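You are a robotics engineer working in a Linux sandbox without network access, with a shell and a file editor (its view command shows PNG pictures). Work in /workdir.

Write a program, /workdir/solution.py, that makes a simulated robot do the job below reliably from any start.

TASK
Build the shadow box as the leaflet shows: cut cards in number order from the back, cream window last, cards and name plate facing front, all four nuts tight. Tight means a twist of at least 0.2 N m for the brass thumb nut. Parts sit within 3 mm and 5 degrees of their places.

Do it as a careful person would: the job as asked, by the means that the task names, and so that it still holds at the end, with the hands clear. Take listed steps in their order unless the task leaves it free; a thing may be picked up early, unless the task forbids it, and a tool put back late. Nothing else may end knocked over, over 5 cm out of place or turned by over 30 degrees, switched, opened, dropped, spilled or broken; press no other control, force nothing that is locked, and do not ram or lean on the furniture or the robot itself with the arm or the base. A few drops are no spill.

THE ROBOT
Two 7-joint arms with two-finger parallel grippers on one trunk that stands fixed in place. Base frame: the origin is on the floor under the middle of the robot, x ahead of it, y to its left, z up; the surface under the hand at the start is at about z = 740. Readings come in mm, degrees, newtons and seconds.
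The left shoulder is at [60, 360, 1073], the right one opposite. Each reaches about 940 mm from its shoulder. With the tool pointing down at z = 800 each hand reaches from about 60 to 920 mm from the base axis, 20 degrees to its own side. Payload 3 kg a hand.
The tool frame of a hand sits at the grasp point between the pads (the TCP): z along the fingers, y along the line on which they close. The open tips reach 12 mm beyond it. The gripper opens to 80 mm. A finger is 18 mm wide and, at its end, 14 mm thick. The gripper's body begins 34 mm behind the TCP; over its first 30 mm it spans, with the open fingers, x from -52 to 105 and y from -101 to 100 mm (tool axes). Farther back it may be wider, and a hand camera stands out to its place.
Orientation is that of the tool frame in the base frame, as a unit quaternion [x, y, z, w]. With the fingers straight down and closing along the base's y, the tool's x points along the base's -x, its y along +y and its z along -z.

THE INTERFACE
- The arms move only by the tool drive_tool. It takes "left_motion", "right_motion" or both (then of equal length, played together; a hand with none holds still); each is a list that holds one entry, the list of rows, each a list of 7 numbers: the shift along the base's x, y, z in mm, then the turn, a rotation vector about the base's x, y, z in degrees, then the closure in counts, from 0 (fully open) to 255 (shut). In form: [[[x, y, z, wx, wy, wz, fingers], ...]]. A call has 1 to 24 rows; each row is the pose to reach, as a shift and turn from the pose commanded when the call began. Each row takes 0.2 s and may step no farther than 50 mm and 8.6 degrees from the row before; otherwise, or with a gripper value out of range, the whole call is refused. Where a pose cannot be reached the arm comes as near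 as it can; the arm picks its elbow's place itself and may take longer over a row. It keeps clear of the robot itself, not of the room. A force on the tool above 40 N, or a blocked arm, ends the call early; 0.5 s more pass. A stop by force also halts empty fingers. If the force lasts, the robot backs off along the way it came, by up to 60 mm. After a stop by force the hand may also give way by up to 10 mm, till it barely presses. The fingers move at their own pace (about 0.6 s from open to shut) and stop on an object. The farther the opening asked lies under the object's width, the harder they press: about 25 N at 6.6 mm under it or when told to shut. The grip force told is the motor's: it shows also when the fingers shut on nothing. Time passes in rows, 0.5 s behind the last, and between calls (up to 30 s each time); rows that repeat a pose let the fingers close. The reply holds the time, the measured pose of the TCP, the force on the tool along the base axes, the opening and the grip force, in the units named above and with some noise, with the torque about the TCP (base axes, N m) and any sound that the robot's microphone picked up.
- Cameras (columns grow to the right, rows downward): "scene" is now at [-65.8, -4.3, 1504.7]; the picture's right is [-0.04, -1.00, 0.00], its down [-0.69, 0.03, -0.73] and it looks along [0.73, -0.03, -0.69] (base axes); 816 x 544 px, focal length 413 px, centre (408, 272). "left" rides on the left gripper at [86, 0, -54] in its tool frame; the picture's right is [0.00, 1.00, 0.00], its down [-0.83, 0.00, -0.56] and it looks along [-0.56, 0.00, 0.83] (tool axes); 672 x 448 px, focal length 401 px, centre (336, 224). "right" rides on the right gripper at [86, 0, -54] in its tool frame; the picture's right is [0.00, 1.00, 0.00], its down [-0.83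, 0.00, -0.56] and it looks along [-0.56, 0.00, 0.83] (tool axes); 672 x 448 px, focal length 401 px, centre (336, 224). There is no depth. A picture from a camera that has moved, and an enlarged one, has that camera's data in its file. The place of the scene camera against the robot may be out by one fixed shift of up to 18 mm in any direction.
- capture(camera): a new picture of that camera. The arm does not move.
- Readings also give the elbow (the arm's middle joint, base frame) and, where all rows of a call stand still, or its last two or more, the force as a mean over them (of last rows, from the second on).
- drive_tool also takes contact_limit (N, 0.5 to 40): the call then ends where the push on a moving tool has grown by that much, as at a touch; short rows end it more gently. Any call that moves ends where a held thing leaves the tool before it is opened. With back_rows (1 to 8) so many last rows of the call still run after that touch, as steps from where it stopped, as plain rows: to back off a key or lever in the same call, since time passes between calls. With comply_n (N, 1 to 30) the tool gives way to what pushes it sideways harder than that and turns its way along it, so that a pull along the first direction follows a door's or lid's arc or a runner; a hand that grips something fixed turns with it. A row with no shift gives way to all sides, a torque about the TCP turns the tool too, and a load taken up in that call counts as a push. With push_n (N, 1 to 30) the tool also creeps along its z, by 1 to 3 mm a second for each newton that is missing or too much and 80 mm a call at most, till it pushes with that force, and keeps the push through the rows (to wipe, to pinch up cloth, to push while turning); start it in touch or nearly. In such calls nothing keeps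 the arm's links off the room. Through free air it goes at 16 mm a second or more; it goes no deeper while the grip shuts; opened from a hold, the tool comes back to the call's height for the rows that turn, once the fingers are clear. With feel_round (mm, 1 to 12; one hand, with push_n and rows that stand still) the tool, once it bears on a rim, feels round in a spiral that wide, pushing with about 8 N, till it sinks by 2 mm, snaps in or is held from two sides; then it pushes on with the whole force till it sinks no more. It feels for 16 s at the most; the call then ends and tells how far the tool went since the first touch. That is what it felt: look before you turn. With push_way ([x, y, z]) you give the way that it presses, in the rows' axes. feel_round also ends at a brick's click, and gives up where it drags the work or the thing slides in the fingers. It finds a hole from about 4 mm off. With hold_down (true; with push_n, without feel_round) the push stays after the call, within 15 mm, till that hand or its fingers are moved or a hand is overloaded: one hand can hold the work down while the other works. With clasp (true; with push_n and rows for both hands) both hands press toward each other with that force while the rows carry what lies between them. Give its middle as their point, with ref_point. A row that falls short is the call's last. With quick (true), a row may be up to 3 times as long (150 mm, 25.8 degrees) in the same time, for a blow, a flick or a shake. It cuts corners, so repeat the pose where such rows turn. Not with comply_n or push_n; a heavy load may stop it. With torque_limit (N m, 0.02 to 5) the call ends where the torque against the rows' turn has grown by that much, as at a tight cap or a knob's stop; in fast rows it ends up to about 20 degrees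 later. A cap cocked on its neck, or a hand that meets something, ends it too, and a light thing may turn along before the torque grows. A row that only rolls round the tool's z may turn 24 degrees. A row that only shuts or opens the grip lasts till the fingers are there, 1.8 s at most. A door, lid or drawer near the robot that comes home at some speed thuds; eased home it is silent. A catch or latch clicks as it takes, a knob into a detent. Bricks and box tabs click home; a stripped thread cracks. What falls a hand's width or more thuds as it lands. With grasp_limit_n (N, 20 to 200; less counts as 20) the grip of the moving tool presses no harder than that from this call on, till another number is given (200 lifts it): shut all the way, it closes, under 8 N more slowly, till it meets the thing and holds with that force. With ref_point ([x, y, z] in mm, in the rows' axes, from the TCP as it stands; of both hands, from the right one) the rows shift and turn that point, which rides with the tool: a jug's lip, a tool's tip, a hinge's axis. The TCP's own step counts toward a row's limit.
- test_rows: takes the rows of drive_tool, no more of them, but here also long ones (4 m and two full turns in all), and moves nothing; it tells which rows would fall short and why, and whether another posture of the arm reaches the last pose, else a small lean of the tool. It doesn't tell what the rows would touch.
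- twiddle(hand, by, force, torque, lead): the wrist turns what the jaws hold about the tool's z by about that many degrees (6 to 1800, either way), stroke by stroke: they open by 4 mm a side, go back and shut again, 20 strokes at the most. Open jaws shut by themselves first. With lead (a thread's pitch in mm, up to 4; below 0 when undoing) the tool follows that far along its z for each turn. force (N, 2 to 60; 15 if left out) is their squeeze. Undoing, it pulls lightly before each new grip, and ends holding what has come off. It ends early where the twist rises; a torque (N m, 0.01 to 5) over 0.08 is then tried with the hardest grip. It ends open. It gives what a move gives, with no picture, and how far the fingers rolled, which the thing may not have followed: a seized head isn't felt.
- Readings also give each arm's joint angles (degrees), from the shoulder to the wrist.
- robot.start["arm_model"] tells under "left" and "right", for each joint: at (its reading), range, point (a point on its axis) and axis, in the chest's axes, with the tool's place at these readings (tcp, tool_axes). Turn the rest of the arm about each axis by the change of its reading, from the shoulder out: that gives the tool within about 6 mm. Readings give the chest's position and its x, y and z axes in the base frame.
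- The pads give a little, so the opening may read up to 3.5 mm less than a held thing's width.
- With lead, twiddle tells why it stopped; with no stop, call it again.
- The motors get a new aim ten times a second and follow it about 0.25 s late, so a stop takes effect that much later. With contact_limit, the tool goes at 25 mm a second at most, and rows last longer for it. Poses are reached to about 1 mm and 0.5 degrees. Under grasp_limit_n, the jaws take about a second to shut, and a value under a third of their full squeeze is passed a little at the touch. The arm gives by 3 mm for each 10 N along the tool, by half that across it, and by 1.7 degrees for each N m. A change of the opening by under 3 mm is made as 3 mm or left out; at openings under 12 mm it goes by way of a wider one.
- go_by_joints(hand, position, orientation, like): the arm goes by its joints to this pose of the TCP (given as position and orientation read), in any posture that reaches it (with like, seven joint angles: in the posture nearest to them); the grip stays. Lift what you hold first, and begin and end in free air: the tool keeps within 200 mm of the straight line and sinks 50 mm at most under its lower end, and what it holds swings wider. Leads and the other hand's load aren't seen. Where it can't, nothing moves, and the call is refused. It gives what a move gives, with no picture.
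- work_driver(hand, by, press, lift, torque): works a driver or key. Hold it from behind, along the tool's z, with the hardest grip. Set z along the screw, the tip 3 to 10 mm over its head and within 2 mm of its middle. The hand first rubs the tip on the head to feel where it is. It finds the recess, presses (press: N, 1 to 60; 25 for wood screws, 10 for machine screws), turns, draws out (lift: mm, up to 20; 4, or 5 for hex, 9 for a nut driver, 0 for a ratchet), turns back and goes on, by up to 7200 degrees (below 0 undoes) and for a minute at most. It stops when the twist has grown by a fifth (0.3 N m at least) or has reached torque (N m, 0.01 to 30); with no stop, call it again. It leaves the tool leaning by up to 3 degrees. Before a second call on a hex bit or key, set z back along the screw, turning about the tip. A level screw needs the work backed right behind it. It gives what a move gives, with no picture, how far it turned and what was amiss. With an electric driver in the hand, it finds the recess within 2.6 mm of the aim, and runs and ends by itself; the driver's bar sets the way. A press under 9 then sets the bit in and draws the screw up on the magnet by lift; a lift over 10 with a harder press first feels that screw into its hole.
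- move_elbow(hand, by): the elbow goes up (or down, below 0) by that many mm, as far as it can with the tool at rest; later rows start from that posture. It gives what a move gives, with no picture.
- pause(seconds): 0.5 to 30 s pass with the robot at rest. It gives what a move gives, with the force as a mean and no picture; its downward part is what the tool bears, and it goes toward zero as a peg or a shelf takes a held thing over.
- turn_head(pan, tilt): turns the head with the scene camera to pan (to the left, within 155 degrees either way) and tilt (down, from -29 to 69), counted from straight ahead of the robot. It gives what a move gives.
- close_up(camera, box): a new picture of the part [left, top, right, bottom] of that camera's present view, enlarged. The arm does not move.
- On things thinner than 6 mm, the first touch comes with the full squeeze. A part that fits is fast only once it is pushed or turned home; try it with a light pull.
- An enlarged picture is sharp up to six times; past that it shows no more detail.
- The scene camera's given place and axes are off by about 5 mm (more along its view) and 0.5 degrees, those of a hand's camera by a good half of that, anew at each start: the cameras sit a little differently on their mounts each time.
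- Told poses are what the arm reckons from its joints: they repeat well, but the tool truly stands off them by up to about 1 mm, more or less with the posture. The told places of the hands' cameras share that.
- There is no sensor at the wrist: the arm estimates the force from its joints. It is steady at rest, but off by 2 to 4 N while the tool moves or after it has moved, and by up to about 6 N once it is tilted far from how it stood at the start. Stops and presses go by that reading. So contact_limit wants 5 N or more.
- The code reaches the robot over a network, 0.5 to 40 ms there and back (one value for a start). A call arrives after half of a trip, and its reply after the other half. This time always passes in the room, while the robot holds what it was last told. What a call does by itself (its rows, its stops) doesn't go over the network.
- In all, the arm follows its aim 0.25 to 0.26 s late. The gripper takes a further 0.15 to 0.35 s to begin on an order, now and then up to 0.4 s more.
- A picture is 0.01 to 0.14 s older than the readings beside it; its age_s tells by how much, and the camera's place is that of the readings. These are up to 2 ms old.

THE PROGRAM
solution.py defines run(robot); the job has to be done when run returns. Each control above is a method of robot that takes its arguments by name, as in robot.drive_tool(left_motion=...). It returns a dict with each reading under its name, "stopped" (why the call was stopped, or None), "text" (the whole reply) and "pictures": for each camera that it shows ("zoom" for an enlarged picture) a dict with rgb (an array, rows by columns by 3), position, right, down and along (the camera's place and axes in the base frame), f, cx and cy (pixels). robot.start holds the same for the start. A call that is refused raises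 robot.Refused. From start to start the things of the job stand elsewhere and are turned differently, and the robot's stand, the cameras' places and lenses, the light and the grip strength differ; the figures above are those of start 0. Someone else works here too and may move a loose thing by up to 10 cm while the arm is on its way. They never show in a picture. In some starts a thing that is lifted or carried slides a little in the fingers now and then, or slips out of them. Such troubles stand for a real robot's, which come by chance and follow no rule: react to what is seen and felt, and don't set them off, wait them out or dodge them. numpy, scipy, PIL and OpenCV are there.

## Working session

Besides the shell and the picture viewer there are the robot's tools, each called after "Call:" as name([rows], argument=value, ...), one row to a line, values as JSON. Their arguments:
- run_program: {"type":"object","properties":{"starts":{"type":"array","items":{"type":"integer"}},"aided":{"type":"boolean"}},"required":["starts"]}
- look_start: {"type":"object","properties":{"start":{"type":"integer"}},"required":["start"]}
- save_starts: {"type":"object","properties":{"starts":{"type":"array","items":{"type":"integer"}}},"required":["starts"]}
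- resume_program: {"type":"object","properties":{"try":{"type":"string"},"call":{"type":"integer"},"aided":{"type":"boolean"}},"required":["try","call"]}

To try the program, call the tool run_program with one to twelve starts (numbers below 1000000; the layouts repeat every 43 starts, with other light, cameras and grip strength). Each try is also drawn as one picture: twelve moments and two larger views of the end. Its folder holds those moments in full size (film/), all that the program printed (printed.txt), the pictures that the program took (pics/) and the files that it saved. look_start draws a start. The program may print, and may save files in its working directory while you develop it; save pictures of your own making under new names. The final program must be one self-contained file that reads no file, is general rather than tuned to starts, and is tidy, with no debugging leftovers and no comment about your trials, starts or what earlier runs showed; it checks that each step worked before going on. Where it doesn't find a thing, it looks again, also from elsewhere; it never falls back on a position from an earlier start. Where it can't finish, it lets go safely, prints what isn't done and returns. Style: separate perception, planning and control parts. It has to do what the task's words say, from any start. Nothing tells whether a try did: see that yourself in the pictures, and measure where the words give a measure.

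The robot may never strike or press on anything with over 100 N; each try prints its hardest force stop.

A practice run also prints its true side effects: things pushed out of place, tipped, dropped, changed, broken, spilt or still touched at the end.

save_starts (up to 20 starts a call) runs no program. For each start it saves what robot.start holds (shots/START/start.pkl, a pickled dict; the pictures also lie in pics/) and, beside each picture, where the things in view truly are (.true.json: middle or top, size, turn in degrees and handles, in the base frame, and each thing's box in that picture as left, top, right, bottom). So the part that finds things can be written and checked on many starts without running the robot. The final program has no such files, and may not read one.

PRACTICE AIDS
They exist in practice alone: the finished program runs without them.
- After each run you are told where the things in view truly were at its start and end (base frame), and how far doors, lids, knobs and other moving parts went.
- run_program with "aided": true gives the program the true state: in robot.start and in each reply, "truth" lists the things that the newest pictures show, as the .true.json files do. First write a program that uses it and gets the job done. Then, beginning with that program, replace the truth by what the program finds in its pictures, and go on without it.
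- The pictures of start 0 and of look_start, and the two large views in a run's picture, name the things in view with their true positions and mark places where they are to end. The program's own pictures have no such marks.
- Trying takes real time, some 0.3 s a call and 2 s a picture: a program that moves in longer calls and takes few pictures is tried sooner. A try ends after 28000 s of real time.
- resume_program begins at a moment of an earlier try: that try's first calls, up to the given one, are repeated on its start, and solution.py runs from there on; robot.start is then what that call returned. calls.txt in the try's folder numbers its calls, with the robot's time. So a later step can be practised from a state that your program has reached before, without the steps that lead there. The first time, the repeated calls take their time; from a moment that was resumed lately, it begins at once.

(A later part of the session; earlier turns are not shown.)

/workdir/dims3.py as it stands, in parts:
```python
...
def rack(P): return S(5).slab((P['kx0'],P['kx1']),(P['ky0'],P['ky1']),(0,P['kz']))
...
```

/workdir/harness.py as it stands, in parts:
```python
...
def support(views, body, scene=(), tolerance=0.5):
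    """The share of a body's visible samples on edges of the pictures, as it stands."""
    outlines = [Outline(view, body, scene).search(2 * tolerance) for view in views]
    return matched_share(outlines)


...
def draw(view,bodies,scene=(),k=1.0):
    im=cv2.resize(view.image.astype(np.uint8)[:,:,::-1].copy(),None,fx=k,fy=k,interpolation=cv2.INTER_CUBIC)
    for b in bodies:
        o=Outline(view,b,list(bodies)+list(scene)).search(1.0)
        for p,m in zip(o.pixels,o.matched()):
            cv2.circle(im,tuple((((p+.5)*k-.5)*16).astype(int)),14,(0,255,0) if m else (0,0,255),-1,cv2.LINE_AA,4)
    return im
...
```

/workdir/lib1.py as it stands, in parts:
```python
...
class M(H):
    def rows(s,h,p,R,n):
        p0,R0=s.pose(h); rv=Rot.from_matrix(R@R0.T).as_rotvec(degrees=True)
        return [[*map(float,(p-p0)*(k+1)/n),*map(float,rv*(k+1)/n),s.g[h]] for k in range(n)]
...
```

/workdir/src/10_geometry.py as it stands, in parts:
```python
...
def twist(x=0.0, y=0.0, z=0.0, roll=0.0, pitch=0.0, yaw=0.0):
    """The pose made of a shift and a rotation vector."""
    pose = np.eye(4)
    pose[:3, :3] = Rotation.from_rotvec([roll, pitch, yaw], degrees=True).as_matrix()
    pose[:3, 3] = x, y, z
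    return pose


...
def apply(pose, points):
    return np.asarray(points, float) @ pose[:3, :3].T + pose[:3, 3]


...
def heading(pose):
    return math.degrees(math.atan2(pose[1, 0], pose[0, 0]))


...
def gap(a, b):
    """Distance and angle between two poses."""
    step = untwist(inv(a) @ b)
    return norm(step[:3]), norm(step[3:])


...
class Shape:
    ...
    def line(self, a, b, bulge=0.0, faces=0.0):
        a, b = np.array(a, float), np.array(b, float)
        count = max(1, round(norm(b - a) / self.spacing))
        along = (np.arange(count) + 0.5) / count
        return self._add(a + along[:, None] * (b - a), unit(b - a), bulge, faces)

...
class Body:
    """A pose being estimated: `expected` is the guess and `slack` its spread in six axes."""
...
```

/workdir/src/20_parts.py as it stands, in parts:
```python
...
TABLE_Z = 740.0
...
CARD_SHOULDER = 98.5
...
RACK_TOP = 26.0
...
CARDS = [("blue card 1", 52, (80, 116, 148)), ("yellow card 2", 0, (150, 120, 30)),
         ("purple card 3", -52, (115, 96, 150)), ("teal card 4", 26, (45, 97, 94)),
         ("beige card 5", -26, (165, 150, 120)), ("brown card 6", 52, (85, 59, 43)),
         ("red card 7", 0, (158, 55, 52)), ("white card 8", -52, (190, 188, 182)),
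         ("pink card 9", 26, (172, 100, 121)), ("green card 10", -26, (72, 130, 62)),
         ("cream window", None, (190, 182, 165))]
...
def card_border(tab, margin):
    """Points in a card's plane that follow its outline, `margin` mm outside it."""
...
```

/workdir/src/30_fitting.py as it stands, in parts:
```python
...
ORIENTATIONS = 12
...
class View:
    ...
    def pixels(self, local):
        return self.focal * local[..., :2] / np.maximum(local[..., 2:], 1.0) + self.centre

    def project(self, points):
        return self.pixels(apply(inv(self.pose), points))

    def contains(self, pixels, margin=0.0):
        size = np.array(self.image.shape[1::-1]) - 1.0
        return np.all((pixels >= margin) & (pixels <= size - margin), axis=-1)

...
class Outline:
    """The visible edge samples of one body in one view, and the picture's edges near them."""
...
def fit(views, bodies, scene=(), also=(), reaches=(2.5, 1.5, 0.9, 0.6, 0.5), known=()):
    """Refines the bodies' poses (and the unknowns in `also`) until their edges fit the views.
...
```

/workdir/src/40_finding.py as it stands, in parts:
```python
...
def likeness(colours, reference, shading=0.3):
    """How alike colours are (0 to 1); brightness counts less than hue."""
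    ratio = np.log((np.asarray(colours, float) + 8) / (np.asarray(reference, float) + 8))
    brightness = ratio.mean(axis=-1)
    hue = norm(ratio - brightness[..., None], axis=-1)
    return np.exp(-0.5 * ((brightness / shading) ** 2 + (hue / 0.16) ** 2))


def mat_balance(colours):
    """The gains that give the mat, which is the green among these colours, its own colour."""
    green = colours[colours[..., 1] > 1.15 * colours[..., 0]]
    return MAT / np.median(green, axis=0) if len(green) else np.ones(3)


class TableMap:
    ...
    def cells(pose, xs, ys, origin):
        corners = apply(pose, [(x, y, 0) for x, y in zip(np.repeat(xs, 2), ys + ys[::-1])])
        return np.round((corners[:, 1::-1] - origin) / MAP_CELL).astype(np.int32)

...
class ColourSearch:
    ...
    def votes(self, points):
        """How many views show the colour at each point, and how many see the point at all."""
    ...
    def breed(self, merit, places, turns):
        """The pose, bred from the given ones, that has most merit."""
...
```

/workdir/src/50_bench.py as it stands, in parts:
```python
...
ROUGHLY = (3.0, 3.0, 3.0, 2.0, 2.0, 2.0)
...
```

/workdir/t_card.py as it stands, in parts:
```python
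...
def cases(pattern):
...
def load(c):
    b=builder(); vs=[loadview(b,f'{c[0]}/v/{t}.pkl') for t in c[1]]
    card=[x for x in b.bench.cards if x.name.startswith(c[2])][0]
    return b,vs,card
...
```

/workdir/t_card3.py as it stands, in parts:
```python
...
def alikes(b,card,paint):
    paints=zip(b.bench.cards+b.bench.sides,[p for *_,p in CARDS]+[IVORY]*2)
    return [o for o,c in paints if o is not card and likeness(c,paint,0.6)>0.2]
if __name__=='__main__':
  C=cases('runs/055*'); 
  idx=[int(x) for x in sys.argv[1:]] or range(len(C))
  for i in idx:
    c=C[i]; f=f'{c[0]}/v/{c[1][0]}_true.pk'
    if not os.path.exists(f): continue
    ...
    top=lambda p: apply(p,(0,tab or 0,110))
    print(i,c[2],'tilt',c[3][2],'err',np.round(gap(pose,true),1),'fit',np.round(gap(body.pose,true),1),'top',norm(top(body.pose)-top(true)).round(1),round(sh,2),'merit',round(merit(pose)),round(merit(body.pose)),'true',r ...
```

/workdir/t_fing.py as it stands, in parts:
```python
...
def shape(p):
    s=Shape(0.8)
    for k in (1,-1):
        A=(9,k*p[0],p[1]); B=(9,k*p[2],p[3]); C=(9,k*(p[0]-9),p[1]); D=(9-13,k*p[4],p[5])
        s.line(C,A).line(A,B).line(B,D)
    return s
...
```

```bash
cd /workdir; cat > t_card4.py <<'EOF'
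from t_card3 import *
import os
E=lambda k,d: float(os.environ.get(k,d))
class CS(ColourSearch):
    def __init__(self, views, colour, spot, scene, lookalikes=()):
        self.random = np.random.default_rng(int(E('SEED',0)))
        self.cells = np.mgrid[-190:190:5, -190:190:5, 0:240:5].reshape(3, -1).T
        self.cells += np.r_[spot[:2], TABLE_Z].astype(int)
        self.maps = []; self.extra=[]
        for view in views:
            alike = np.minimum(likeness(view.image * mat_balance(view.image), colour, E('SH',0.45)),0.75)
            known=np.zeros(alike.shape,np.uint8)
            for body in (scene if E('ALL',0) else lookalikes):
                o=Outline(view,body,scene)
                for p,n in zip(o.pixels,o.normals):
                    t=n[::-1]*(1,-1)*o.scale*1.6
                    cv2.line(known,tuple(np.round(p-t).astype(int)),tuple(np.round(p+t).astype(int)),1,int(E('W',5)))
            solid=~np.isinf(view.depths(lookalikes))
            self.maps.append((view, alike*(1-E('MASK',0.5)*solid), view.depths(scene)))
            self.extra.append((cv2.GaussianBlur(np.log(view.image+20),(0,0),0.7),1-known))
    def border(self,on,way,margin):
        total=0
        for (view,alike,depths),(logs,free) in zip(self.maps,self.extra):
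            back=inv(view.pose); local=apply(back,on); px=view.pixels(local)
            d=view.pixels(local+margin*way@back[:3,:3].T)-px
            seen=view.contains(px-d)&view.contains(px+d)&(on[...,2]>TABLE_Z)
            ix=lambda p: tuple((np.moveaxis(np.round(p).astype(int),-1,0)*seen)[::-1])
            m,i,o=ix(px),ix(px-d),ix(px+d)
            seen=seen&(local[...,2]<depths[m]+2)
            c=norm(logs[i]-logs[o],axis=-1)
            total=total+(seen*free[m]*(alike[i]*(np.minimum(c/E('C',0.3),1)-E('B',0.3))-E('O',0.3)*alike[o]-E('P',0.0))).sum(1)
        return total
    def find_card(self, tab):
        count, middle = int(E('N',40000)), np.array([0, 0, CARD_SHOULDER / 2])
        on=card_border(tab,0)-middle; way=card_border(tab,1)-middle-on
        def merit(placed, spread):
            a=placed(on); return self.border(a,placed(on+way)-a,min(0.7+spread,4))
        self.merit=lambda pose: merit(lambda p: apply(pose@twist(*middle),p)[None],0.5)[0]
        leans = np.clip(self.random.uniform(-120, 120, count), -90, 90)
        if E('UP',1): leans[::2]=self.random.uniform(-40,40,count//2)
        yaws = self.random.standard_cauchy(count) * (3 + np.abs(leans) / 8)
        turns = Rotation.from_euler("yz", np.c_[leans, yaws], degrees=True)
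        likely = self.cells[np.argsort(-self.votes(self.cells)[0])[:int(E('L',1500))]]
        rim = self.random.choice(card_border(tab, -4) - middle, count)
        places = self.random.choice(likely, count) - turns.apply(rim)
        if E('Z',1): places[::2,2]=TABLE_Z+RACK_TOP+middle[2]*np.cos(np.radians(leans[::2]))
        return self.breed(merit, places, turns) @ twist(*-middle)
if __name__=='__main__':
  C=cases('runs/055*'); 
  idx=[int(x) for x in sys.argv[1:]] or range(len(C))
  for i in idx:
    c=C[i]; f=f'{c[0]}/v/{c[1][0]}_true.pk'
    b,vs,card=load(c); true=pickle.load(open(f,'rb')); _,tab,paint=CARDS[b.bench.cards.index(card)]
    others=b.bench.others(card); t=time.time()
    cs=CS(vs,paint,card.pose[:3,3],others,alikes(b,card,paint)); t1=time.time()-t
    pose=cs.find_card(tab); t2=time.time()-t
    merit=cs.merit
    body=Body(card.shape,pose,ROUGHLY); sh,=fit(vs,[body],others)
    top=lambda p: apply(p,(0,tab or 0,110))
    print(i,c[2],'tilt',c[3][2],'err',np.round(gap(pose,true),1),'fit',np.round(gap(body.pose,true),1),'top',norm(top(body.pose)-top(true)).round(1),round(sh,2),'merit',round(merit(pose)),round(merit(body.pose)),'true',round(merit(true)),round(support(vs,Body(card.shape,true),others),2),f'{t1:.1f} {t2:.1f}',flush=True)
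EOF
export OMP_NUM_THREADS=1; (python3 t_card4.py 0 1 4 9 12 13 16 > /tmp/a.txt 2>&1 & python3 t_card4.py 18 20 23 24 30 31 32 > /tmp/b.txt 2>&1; wait); cat /tmp/a.txt /tmp/b.txt
```

```text
0 blue tilt 3 err [5.8 3.8] fit [1.  0.2] top 0.6 0.93 merit 17 10 true 12 0.8 0.8 2.9
1 yellow tilt 17 err [3.3 0.2] fit [2.9 0.7] top 2.6 0.8 merit 19 10 true 14 0.46 0.7 2.7
4 beige tilt 17 err [115.  72.] fit [114.8  70.8] top 15.0 0.6 merit 17 13 true -2 0.77 0.9 2.9
9 yellow tilt 17 err [2.1 0.9] fit [2. 1.] top 2.7 0.75 merit 21 13 true 10 0.93 0.7 2.8
12 beige tilt 17 err [1.3 0.7] fit [0.3 0.1] top 0.3 0.92 merit 31 22 true 19 0.89 0.8 2.8
13 brown tilt 2 err [97.  89.6] fit [97.5 89.7] top 109.7 0.47 merit 18 17 true 10 0.92 0.7 2.6
16 white tilt 0 err [4.4 1.2] fit [0.4 0.1] top 0.4 1.0 merit 20 6 true 5 0.96 0.8 2.7
18 cream tilt 0 err [3.8 2.4] fit [2.5 1.2] top 2.0 0.87 merit 32 19 true 5 0.97 0.9 3.0
20 yellow tilt 17 err [3.4 1.5] fit [3.1 0.4] top 3.2 0.87 merit 18 10 true 9 0.94 0.7 2.7
23 beige tilt 17 err [86.5 67.9] fit [85.8 66.5] top 46.7 0.6 merit 17 11 true -3 0.95 0.9 2.9
24 brown tilt 16 err [ 42.6 105.3] fit [ 42.5 104.9] top 124.1 0.44 merit 13 12 true 6 0.9 0.7 2.8
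30 brown tilt 16 err [94.8 57.7] fit [93.5 56.2] top 27.1 0.51 merit 16 8 true 8 0.79 0.7 2.7
31 white tilt 27 err [2.4 1.8] fit [0.3 0. ] top 0.2 0.91 merit 45 41 true 41 0.9 0.8 2.8
32 white tilt 42 err [2.2 0.7] fit [0.3 0.1] top 0.2 0.96 merit 42 38 true 37 0.96 0.8 2.8
```

```bash
cd /workdir; cat > /tmp/v.py <<'EOF'
from t_card3 import *
C=cases('runs/055*'); rows=[]
for i in [int(x) for x in sys.argv[1:]]:
    c=C[i]; b,vs,card=load(c); true=pickle.load(open(f'{c[0]}/v/{c[1][0]}_true.pk','rb'))
    ims=[]
    for v in vs:
        im=draw(v,[Body(card.shape,true)],b.bench.others(card)); 
        p=v.project(apply(true,(0,0,60))); h,w=im.shape[:2]; s=1.5 if 'scene' in v.tag else 1
        W,H=int(460*s),int(340*s); x=int(np.clip(p[0]-W/2,0,w-W)); y=int(np.clip(p[1]-H/2,0,h-H))
        ims.append(cv2.resize(im[y:y+H,x:x+W],(460,340)))
    rows.append(np.hstack(ims))
cv2.imwrite('/tmp/m1.png',np.vstack(rows))
EOF
PYTHONPATH=. python3 /tmp/v.py 4 24 30
```

```text
Traceback (most recent call last):
  File "/tmp/v.py", line 1, in <module>
    from t_card3 import *
  File "/workdir/t_card3.py", line 1, in <module>
    from t_card import *
  File "/workdir/t_card.py", line 1, in <module>
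    from off import *
  File "/workdir/off.py", line 2, in <module>
    import pickle,cv2,numpy as np
ModuleNotFoundError: No module named 'cv2'
```

View /tmp/m1.png

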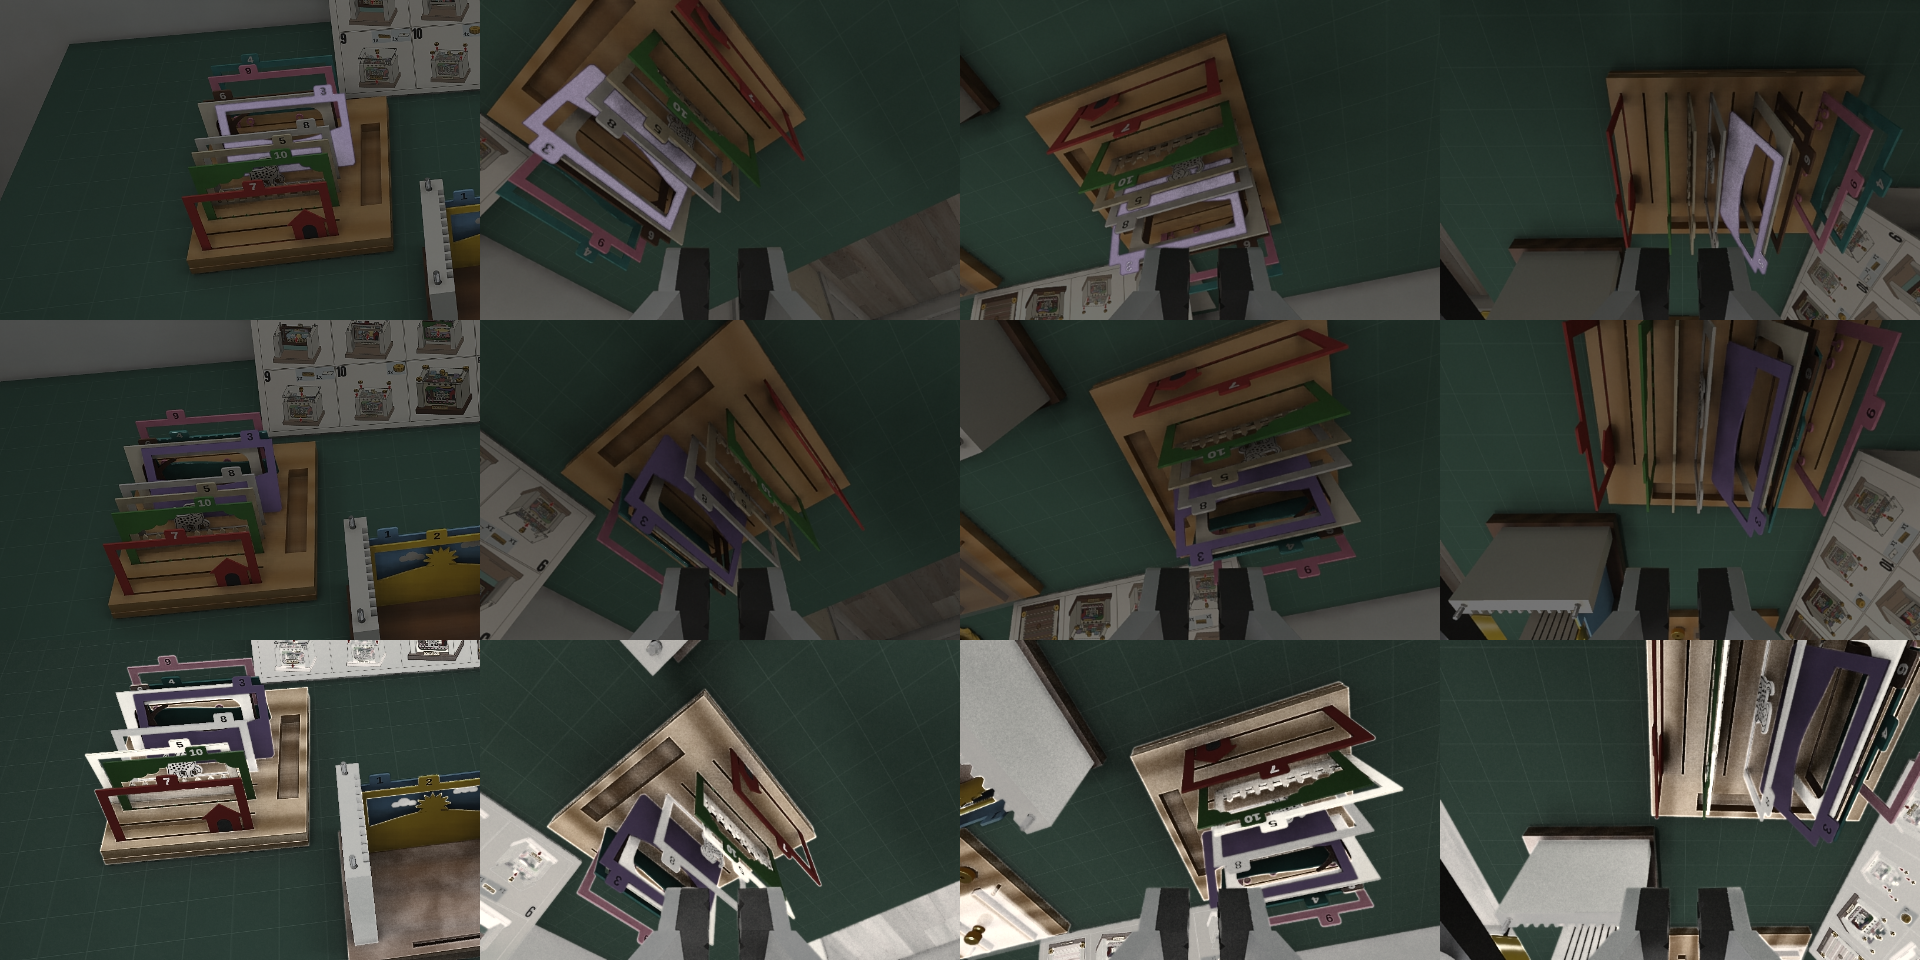

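```bash
cd /workdir; cp /tmp/v.py t_v.py; python3 t_v.py 4 24 30
```

```text
(no output)
```

View /tmp/m1.png

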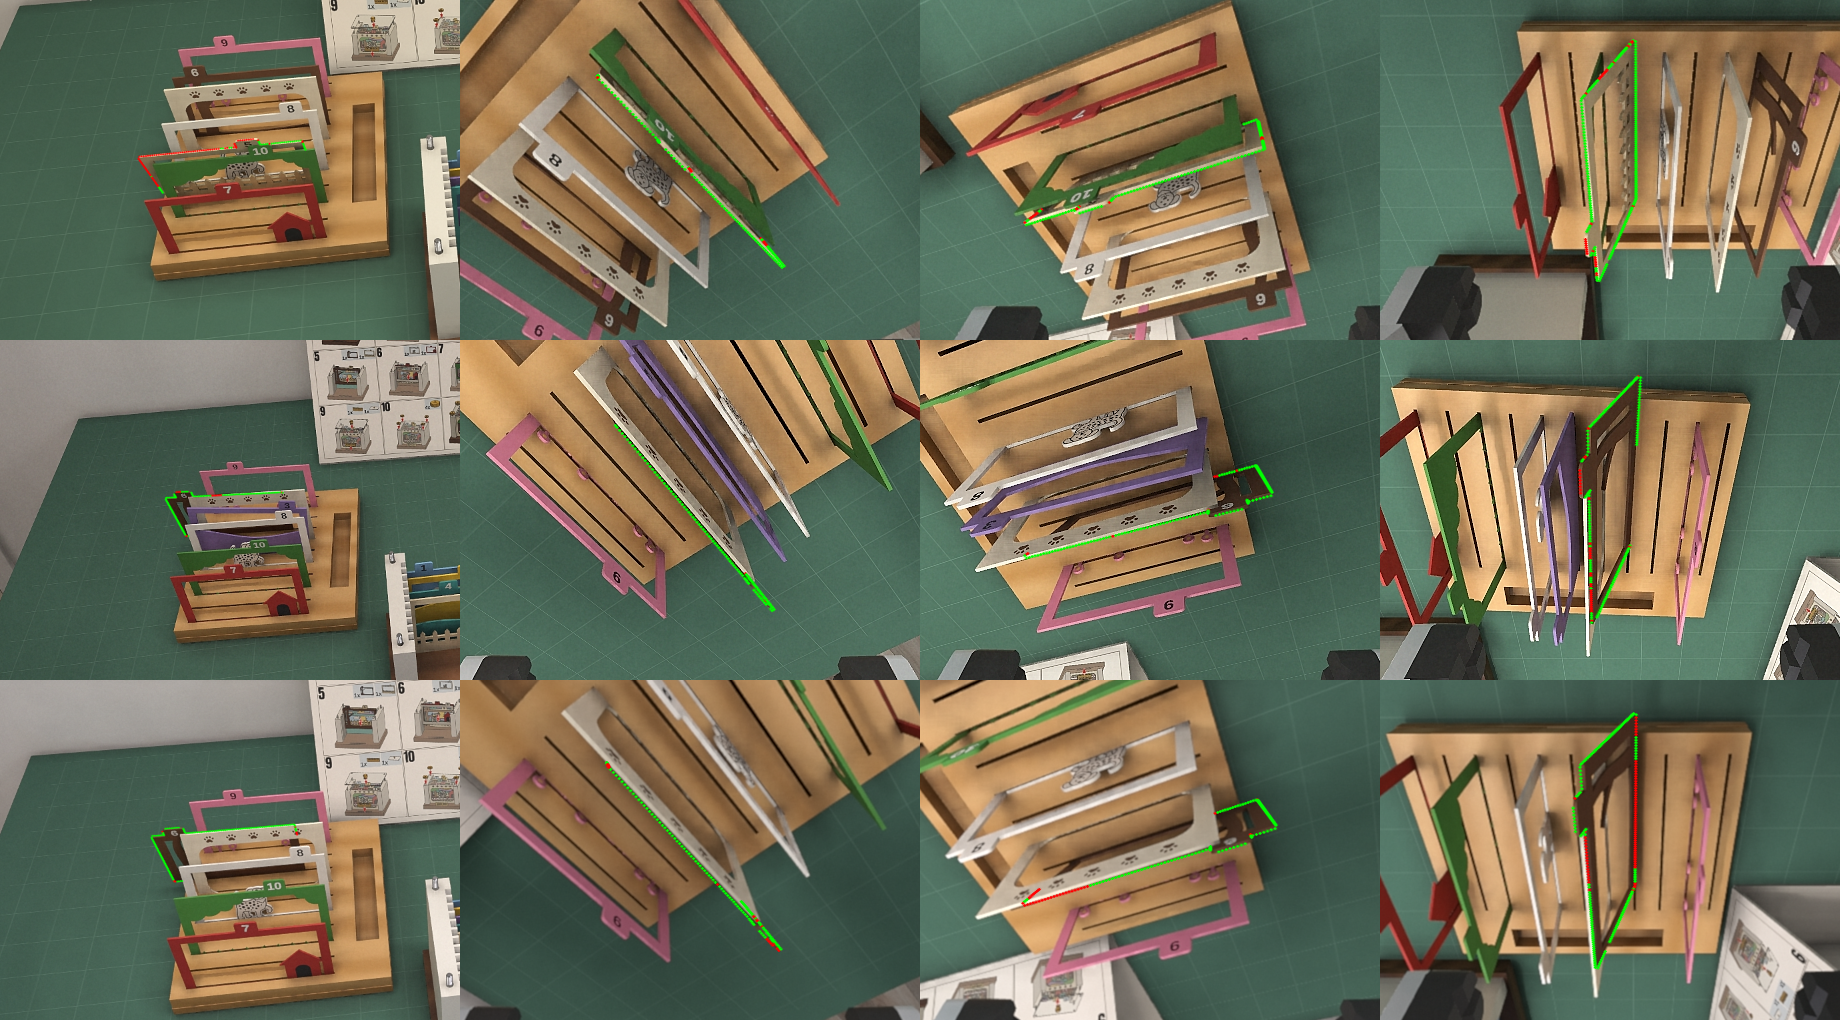

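```bash
cd /workdir; cat > t_card5.py <<'EOF'
from t_card3 import *
import os
E=lambda k,d: float(os.environ.get(k,d))
class CS:
    def __init__(self, views, colour, scene, lookalikes):
        self.random = np.random.default_rng(int(E('SEED',0)))
        self.views=views; self.maps = []; self.depths=[]
        for view in views:
            alike = np.minimum(likeness(view.image * mat_balance(view.image), colour, E('SH',0.45))/0.75,1)
            known=np.zeros((ORIENTATIONS,)+alike.shape,np.uint8)
            for body in scene:
                o=Outline(view,body,scene)
                for p,n in zip(o.pixels,o.normals):
                    t=n[::-1]*(1,-1)*o.scale*body.shape.spacing*0.6
                    k=round(math.atan2(n[1],n[0])/np.pi*ORIENTATIONS)
                    for j in (k-1,k,k+1): cv2.line(known[j%ORIENTATIONS],tuple(np.round(p-t).astype(int)),tuple(np.round(p+t).astype(int)),1,int(E('W',5)))
            g=cv2.dilate(cv2.blur(alike,(2,2)),np.ones((5,5)))
            solid=~np.isinf(view.depths(lookalikes))
            self.maps.append((np.array(view.edge_maps)*(1-E('K',0.9)*known)*(E('G',0.2)+g*(1-E('MASK',0.5)*solid))).astype(np.float32))
            self.depths.append(view.depths(scene))
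        self.level=None
    def merit(self,points,tangents,spread):
        if spread!=self.level:
            self.level=spread; self.wide=[]
            for view,maps in zip(self.views,self.maps):
                scale=view.focal/norm(view.pose[:3,3]-points[0,0]); w=2*int(E('D',0.4)*spread*scale)+1
                self.wide.append(np.array([cv2.blur(cv2.dilate(m,np.ones((w,w))),(w,w)) for m in maps]))
        total=0
        for view,maps,depths in zip(self.views,self.wide,self.depths):
            back=inv(view.pose); local=apply(back,points); px=view.pixels(local)
            d=view.pixels(local+tangents@back[:3,:3].T)-px
            bins=np.round(np.arctan2(d[...,0],-d[...,1])/np.pi*ORIENTATIONS).astype(int)%ORIENTATIONS
            seen=view.contains(px)&(points[...,2]>TABLE_Z)
            c,r=np.moveaxis(np.round(px).astype(int),-1,0)*seen
            seen&=local[...,2]<depths[r,c]+2
            total=total+(seen*(maps[bins,r,c]-E('B',0.1))).sum(1)
        return total
    def breed(self, shape, places, turns):
        pts,tan=shape.points[::7]-(0,0,70),shape.tangents[::7]; places=places+turns.apply((0,0,70))
        for spread in np.repeat([6,4,2.5,1.5,0.8],2):
            R=turns.inv().as_matrix()
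            scores = self.merit(places[:,None]+pts@R,tan@R,spread)
            parents = np.repeat(np.argsort(-scores)[:200], 20)
            noise = self.random.normal(0, spread*E('NS',0.6), (2, len(parents), 3))
            noise[:, ::20] = 0
            places = places[parents] + noise[0]
            turns = turns[parents] * Rotation.from_rotvec(noise[1], degrees=True)
        self.best=scores.max()
        return twist(*places[0], *turns[0].as_rotvec(degrees=True))@twist(z=-70)
    def standing(self,shape,rack,x0):
        n=int(E('N',40000)); r=self.random
        places=apply(rack,np.c_[r.uniform(-60,60,n)+x0,r.uniform(-60,60,n),r.choice([RACK_TOP,RACK_TOP,RACK_TOP,20,12],n)])
        turns=Rotation.from_euler('xyz',np.c_[r.normal(0,1,n),r.uniform(-42,42,n),r.normal(heading(rack),2.5,n)],degrees=True)
        return self.breed(shape,places,turns)
if __name__=='__main__':
  C=cases('runs/055*'); 
  idx=[int(x) for x in sys.argv[1:]] or range(len(C))
  for i in idx:
    c=C[i]; f=f'{c[0]}/v/{c[1][0]}_true.pk'
    b,vs,card=load(c); true=pickle.load(open(f,'rb')); _,tab,paint=CARDS[b.bench.cards.index(card)]
    others=b.bench.others(card); t=time.time()
    cs=CS(vs,paint,others,alikes(b,card,paint)); t1=time.time()-t
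    pose=cs.standing(card.shape,b.bench.rack.pose,card.store[1][0,3]); t2=time.time()-t
    merit=lambda p: cs.merit(apply(p,card.shape.points[::7])[None],(card.shape.tangents[::7]@p[:3,:3].T)[None],0.8)[0]
    body=Body(card.shape,pose,ROUGHLY); sh,=fit(vs,[body],others)
    top=lambda p: apply(p,(0,tab or 0,110))
    print(i,c[2],'tilt',c[3][2],'err',np.round(gap(pose,true),1),'fit',np.round(gap(body.pose,true),1),'top',norm(top(body.pose)-top(true)).round(1),round(sh,2),'merit',round(merit(pose)),round(merit(body.pose)),'true',round(merit(true)),round(support(vs,Body(card.shape,true),others),2),f'{t1:.1f} {t2:.1f}',flush=True)
EOF
export OMP_NUM_THREADS=1; (python3 t_card5.py $(seq 0 16) > /tmp/a.txt 2>&1 & python3 t_card5.py $(seq 17 33) > /tmp/b.txt 2>&1; wait); cat /tmp/a.txt /tmp/b.txt
```

```text
0 blue tilt 3 err [2.2 1.6] fit [0.9 0.3] top 0.6 0.96 merit 80 74 true 67 0.8 1.3 3.6
1 yellow tilt 17 err [3.  1.1] fit [2.9 0.7] top 2.6 0.8 merit 66 57 true 53 0.46 1.1 3.2
2 purple tilt 17 err [0.9 0.9] fit [0.3 0.5] top 1.0 0.85 merit 92 86 true 79 0.83 1.1 3.1
3 teal tilt 13 err [0.6 0.1] fit [0.8 0.2] top 0.7 0.9 merit 82 73 true 81 0.87 1.1 3.1
4 beige tilt 17 err [1.2 0.8] fit [1.2 0.3] top 1.1 0.87 merit 69 55 true 58 0.77 1.2 3.2
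5 brown tilt 29 err [8.8 1.5] fit [9.8 1.3] top 9.8 0.74 merit 88 77 true 71 0.83 1.0 3.1
6 brown tilt 47 err [0.8 0.7] fit [0.1 0.5] top 1.0 0.9 merit 105 95 true 98 0.89 1.1 3.1
7 red tilt 7 err [ 9.6 10.1] fit [8.7 9. ] top 8.8 0.89 merit 115 117 true 22 0.35 1.1 3.2
8 red tilt 31 err [341.9  67.8] fit [339.8  68.7] top 371.9 0.58 merit 10 8 true -16 0.3 1.2 3.3
9 yellow tilt 17 err [1.2 0.4] fit [0.4 0.1] top 0.5 0.94 merit 64 57 true 59 0.93 1.2 3.3
10 purple tilt 16 err [1.3 1.2] fit [1.4 0.7] top 1.7 0.89 merit 75 70 true 52 0.9 1.2 3.3
11 teal tilt 14 err [1.5 0.3] fit [0.4 0.1] top 0.6 0.97 merit 58 50 true 48 0.92 1.1 3.1
12 beige tilt 17 err [1.6 0.3] fit [0.3 0.1] top 0.3 0.93 merit 99 92 true 92 0.89 1.2 3.3
13 brown tilt 2 err [3.6 2.6] fit [0.5 0. ] top 0.6 0.94 merit 82 77 true 79 0.92 1.1 3.1
14 red tilt 31 err [0.9 0.8] fit [0.2 0.2] top 0.4 0.93 merit 124 119 true 119 0.9 1.0 3.2
15 red tilt 73 err [ 88.8 110.6] fit [ 88.  110.2] top 122.0 0.35 merit 41 34 true 186 0.89 1.1 3.2
16 white tilt 0 err [2.4 1.2] fit [0.8 0.6] top 0.2 0.97 merit 96 86 true 90 0.96 1.2 3.2
17 green tilt 90 err [ 1.4 67.2] fit [ 2.2 68.4] top 121.0 0.4 merit 34 28 true 117 0.94 1.2 3.4
18 cream tilt 0 err [4.6 1.6] fit [2.8 0.1] top 2.8 0.91 merit 167 153 true 123 0.97 1.1 3.2
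19 cream tilt 90 err [ 3.  39.5] fit [ 3.1 41.8] top 76.7 0.5 merit 61 47 true 223 0.87 1.2 3.3
20 yellow tilt 17 err [1.5 1.1] fit [0.4 0.1] top 0.4 0.97 merit 64 56 true 57 0.94 1.1 3.1
21 purple tilt 6 err [7.5 7.7] fit [7.4 7.8] top 9.1 0.94 merit 78 71 true 9 0.43 1.1 3.2
22 teal tilt 16 err [1.2 0.5] fit [0.3 0.1] top 0.5 0.9 merit 62 59 true 59 0.91 1.1 3.1
23 beige tilt 17 err [3. 1.] fit [0.4 0.2] top 0.4 0.96 merit 65 56 true 58 0.95 1.2 3.2
24 brown tilt 16 err [6.7 2.9] fit [7.4 3.5] top 1.5 0.75 merit 75 62 true 63 0.9 1.1 3.2
25 red tilt 29 err [1.4 0.7] fit [0.4 0.2] top 0.3 0.88 merit 132 131 true 126 0.88 1.1 3.2
26 red tilt 38 err [0.6 0.4] fit [0.3 0.3] top 0.5 0.93 merit 146 137 true 128 0.9 1.2 3.3
27 red tilt 73 err [ 97.9 116.1] fit [ 98.  116.3] top 115.5 0.43 merit 56 47 true 194 0.96 1.1 3.3
28 yellow tilt 17 err [2.  0.8] fit [0.2 0. ] top 0.1 0.94 merit 56 49 true 50 0.93 1.2 3.2
29 teal tilt 17 err [2.3 1.3] fit [0.3 0.1] top 0.5 0.92 merit 67 62 true 65 0.9 1.1 3.2
30 brown tilt 16 err [7.9 4.6] fit [8.  4.7] top 2.7 0.62 merit 85 79 true 74 0.79 1.1 3.2
31 white tilt 27 err [0.4 0.7] fit [0.3 0. ] top 0.2 0.91 merit 129 127 true 125 0.9 1.1 3.2
32 white tilt 42 err [0.2 0.2] fit [0.3 0.1] top 0.2 0.96 merit 134 131 true 133 0.96 1.2 3.2
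33 pink tilt 37 err [0.6 0.5] fit [0.4 0.1] top 0.5 0.92 merit 92 85 true 82 0.87 1.1 3.1
```

```bash
cd /workdir; sed -n 68,135p src_old4/40_finding.py; grep -n "find_wall\|locate_wall\|_guesses" src_old4/50_bench.py; ls t_*.py; grep -l "search\|wall" t_*.py
```

```text
                pose = twist(MAP_XS[row], MAP_YS[column], TABLE_Z, yaw=yaw)
        taken = np.zeros(self.free.shape, np.uint8)
        cv2.fillConvexPoly(taken, self.cells(pose, *patches[0][2:], (MAP_YS[0], MAP_XS[0])), 1)
        self.free &= taken == 0
        return pose


class ColourVolume:
    """For the cells of the room over a spot, how far the views agree that they hold a colour."""

    CELL, REACH = 5.0, 190.0

    def __init__(self, views, colour, spot, scene):
        self.corner = np.array([spot[0] - self.REACH, spot[1] - self.REACH, TABLE_Z])
        size = np.array([2 * self.REACH, 2 * self.REACH, 200.0]) // self.CELL
        self.cells = self.corner + self.CELL * np.indices(size.astype(int)).transpose(1, 2, 3, 0)
        votes, witnesses = 0.0, 0
        for view in views:
            pixels = view.project(self.cells).reshape(len(self.cells), -1, 2)
            alike = likeness(view.sample(pixels) * mat_balance(view.image), colour, 0.6).ravel()
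            seen = view.contains(pixels).ravel() & view.unhidden(self.cells.reshape(-1, 3), scene)
            votes += seen * (np.minimum(alike, 0.75) - 0.6)
            witnesses += seen
        votes -= 0.3 * np.maximum(3 - witnesses, 0)
        self.votes = votes.reshape(self.cells.shape[:3])
        self.votes[:, :, 0] = self.votes.min()

    def find_wall(self, half_size):
        """The middle of a standing slab with many votes in it and few before its two faces.

        The pose is bred from random ones.
        """
        random = np.random.default_rng(0)
        inside = np.array(list(itertools.product(
            *[np.linspace(-half, half, max(2, round(half / 9))) for half in half_size])))
        points = np.vstack([inside * (0.95, 0.6, 0.9), inside * (0.95, 2.2, 0.9)])
        weights = np.repeat([1.0, -0.5], len(inside))
        places = random.choice(self.cells[self.votes >= np.quantile(self.votes, 0.97)], 20000)
        angles = random.uniform(-1, 1, places.shape) * (180, 15, 15)
        turns = Rotation.from_euler("zyx", angles, degrees=True)
        for spread in np.geomspace(10, 1, 10):
            moved = places[:, None] + points @ turns.as_matrix().transpose(0, 2, 1)
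            index = np.moveaxis((moved - self.corner) / self.CELL, -1, 0)
            scores = map_coordinates(self.votes, index, order=1, mode="nearest") @ weights
            parents = np.repeat(np.argsort(-scores)[:200], 25)
            noise = random.normal(0, spread, (2, len(parents), 3))
            noise[:, ::25] = 0
            places = places[parents] + noise[0]
            turns = turns[parents] * Rotation.from_rotvec(noise[1], degrees=True)
        return twist(*places[0], *turns[0].as_rotvec(degrees=True))


def identify_cards(views, rack, balance):
    """For each card, the number of the rack's slot that holds it, told by tab and colour."""
    view = views[0]
    tabs = {tab for _, tab, _ in CARDS}
    evidence = np.zeros((len(CARDS), len(RACK_SLOTS)))
    for slot, seat in enumerate(RACK_SLOTS):
        crests = {tab: Body(crest_shape(tab), rack.pose @ seat,
                            (0.3, 0.5, 0.2, 0.1, 1.5, 0.2)) for tab in tabs}
        shares = {tab: fit(views, [crest], reaches=(2.5, 1.2, 0.6))[0]
                  for tab, crest in crests.items()}
        bar = np.array([[(-0.75, y, CARD_SHOULDER - 3) for y in range(-70, 71, 4)]])
        pixels = view.project(apply(crests[max(shares, key=shares.get)].pose, bar))
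        colour = np.median(view.sample(pixels)[0], axis=0) * balance
        for card, (_, tab, paint) in enumerate(CARDS):
            evidence[card, slot] = 3 * shares[tab] + likeness(colour, paint) ** 0.25
    return linear_sum_assignment(evidence, maximize=True)[1]
210:        for body in self._guesses(part, views, spot):
216:    def _guesses(self, part, views, spot):
221:            middle = ColourVolume(views, IVORY, spot, others).find_wall((75, 12, SIDE_HEIGHT / 2))
t_a.py
t_b.py
t_bot.py
t_c.py
t_c31.py
t_cal.py
t_cal2.py
t_card.py
t_card2.py
t_card3.py
t_card4.py
t_card5.py
t_col.py
t_disc.py
t_dv.py
t_el.py
t_find.py
t_fing.py
t_h0.py
t_h1.py
t_h2.py
t_h3.py
t_h4.py
t_h5.py
t_h6.py
t_h7.py
t_m.py
t_np.py
t_sl.py
t_sv.py
t_sv2.py
t_tr.py
t_tray.py
t_tw.py
t_v.py
t_y.py
t_b.py
t_bot.py
t_card.py
t_disc.py
t_fing.py
t_h5.py
t_h6.py
t_h7.py
t_sl.py
```

```bash
cd /workdir; cat e7.py; grep -h "will drop\|FAILED\|ok$" runs/048*/printed.txt runs/049*/printed.txt runs/05[12]*/printed.txt | cut -c1-120 | head -80
```

```text
def quick_screw(self,step):
    self.arms.twiddle(step.hand,150,step.opening); step.tolerance=7.0
    step.part.predict(); step.seat=shifted(step.seat,z=5.3)
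Builder.screw_down=quick_screw
ATTEMPTS=3
def run(robot):
    b=begin(robot); rng=seeded(robot)
    order=[0,1,14,15]
    plan_drops({i:rng.uniform(0.15,0.95) for i in order})
    out=[]; whole=True
    try:
        b.persist(b.survey); b.persist(b.bring_base)
        for i in order:
            step=b.steps[i]
            def fetch(step):
                if step.part.lost: b.search(step)
                if step.part.holder is not step.hand: b.lift(step,b.reach_for(step))
                b.aim(step); b.put_back(step)
            try:
                b.persist(b.install if whole or i<2 else fetch,step); out.append(f'{i} ok')
            except Setback as s:
                out.append(f'{i} FAILED {s}'); whole=False; mark(f'fail{i}'); b.back_off(); b.put_back(step); b.park(*b.arms.hands); P.capture(camera='scene')
            P.drop=None
    except Exception: traceback.print_exc(file=sys.stdout)
    print(*out,sep='\n')
[48 t=97] will drop left side after 169 of 313
[94 t=167] will drop right side after 445 of 481
[152 t=279] will drop top plate after 257 of 455
0 FAILED the fingers met something at the left side
1 FAILED the right side is nowhere that the fingers could take it from
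14 FAILED the top plate is nowhere that the fingers could take it from
15 FAILED the fingers met something at the nut 1
[48 t=98] will drop left side after 170 of 360
[97 t=178] will drop right side after 256 of 503
[171 t=346] will drop top plate after 303 of 487
0 ok
1 FAILED the right side is nowhere that the fingers could take it from
14 FAILED the top plate is nowhere that the fingers could take it from
15 FAILED the fingers met something at the nut 1
[60 t=120] will drop left side after 210 of 316
[109 t=197] will drop right side after 103 of 482
[167 t=312] will drop top plate after 317 of 455
0 ok
1 FAILED the right side is nowhere that the fingers could take it from
14 FAILED the top plate is nowhere that the fingers could take it from
15 FAILED the fingers met something at the nut 1
[47 t=96] will drop left side after 96 of 393
[93 t=167] will drop right side after 123 of 525
[150 t=284] will drop top plate after 323 of 514
[196 t=361] will drop nut 1 after 214 of 459
0 FAILED the fingers met something at the left side
1 FAILED the right side is nowhere that the fingers could take it from
14 ok
15 ok
[48 t=101] will drop left side after 125 of 317
[96 t=177] will drop right side after 435 of 481
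[145 t=251] will drop top plate after 134 of 455
[191 t=318] will drop nut 1 after 210 of 428
0 ok
1 ok
14 ok
15 FAILED the right hand fell short
[48 t=95] will drop left side after 54 of 316
[96 t=171] will drop right side after 132 of 482
[143 t=243] will drop top plate after 75 of 456
[190 t=314] will drop nut 1 after 230 of 429
0 ok
1 ok
14 ok
15 FAILED stopped in row 19 (right hand): the force on the tool passed its limit at 149 N (the readings are from after t
[48 t=104] will drop left side after 170 of 314
[98 t=189] will drop right side after 446 of 482
[156 t=301] will drop top plate after 257 of 455
[200 t=380] will drop nut 1 after 103 of 399
0 ok
1 FAILED the right side is nowhere that the fingers could take it from
14 ok
15 ok
[47 t=95] will drop left side after 97 of 394
[96 t=181] will drop right side after 122 of 524
[143 t=254] will drop top plate after 323 of 514
[217 t=365] will drop nut 1 after 213 of 456
0 ok
1 ok
14 ok
15 ok
[48 t=109] will drop left side after 125 of 317
[105 t=234] will drop right side after 434 of 480
[162 t=332] will drop top plate after 134 of 453
[206 t=410] will drop nut 1 after 207 of 423
0 FAILED the left side is nowhere that the fingers could take it from
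1 FAILED the fingers missed the right side
14 ok
15 ok
[48 t=96] will drop left side after 54 of 316
[96 t=176] will drop right side after 132 of 483
[143 t=254] will drop top plate after 75 of 456
[213 t=386] will drop nut 1 after 230 of 429
0 ok
1 ok
14 ok
15 FAILED the fingers cannot get at the nut 1
[60 t=117] will drop left side after 100 of 316
[108 t=194] will drop right side after 104 of 481
[157 t=280] will drop top plate after 288 of 455
```

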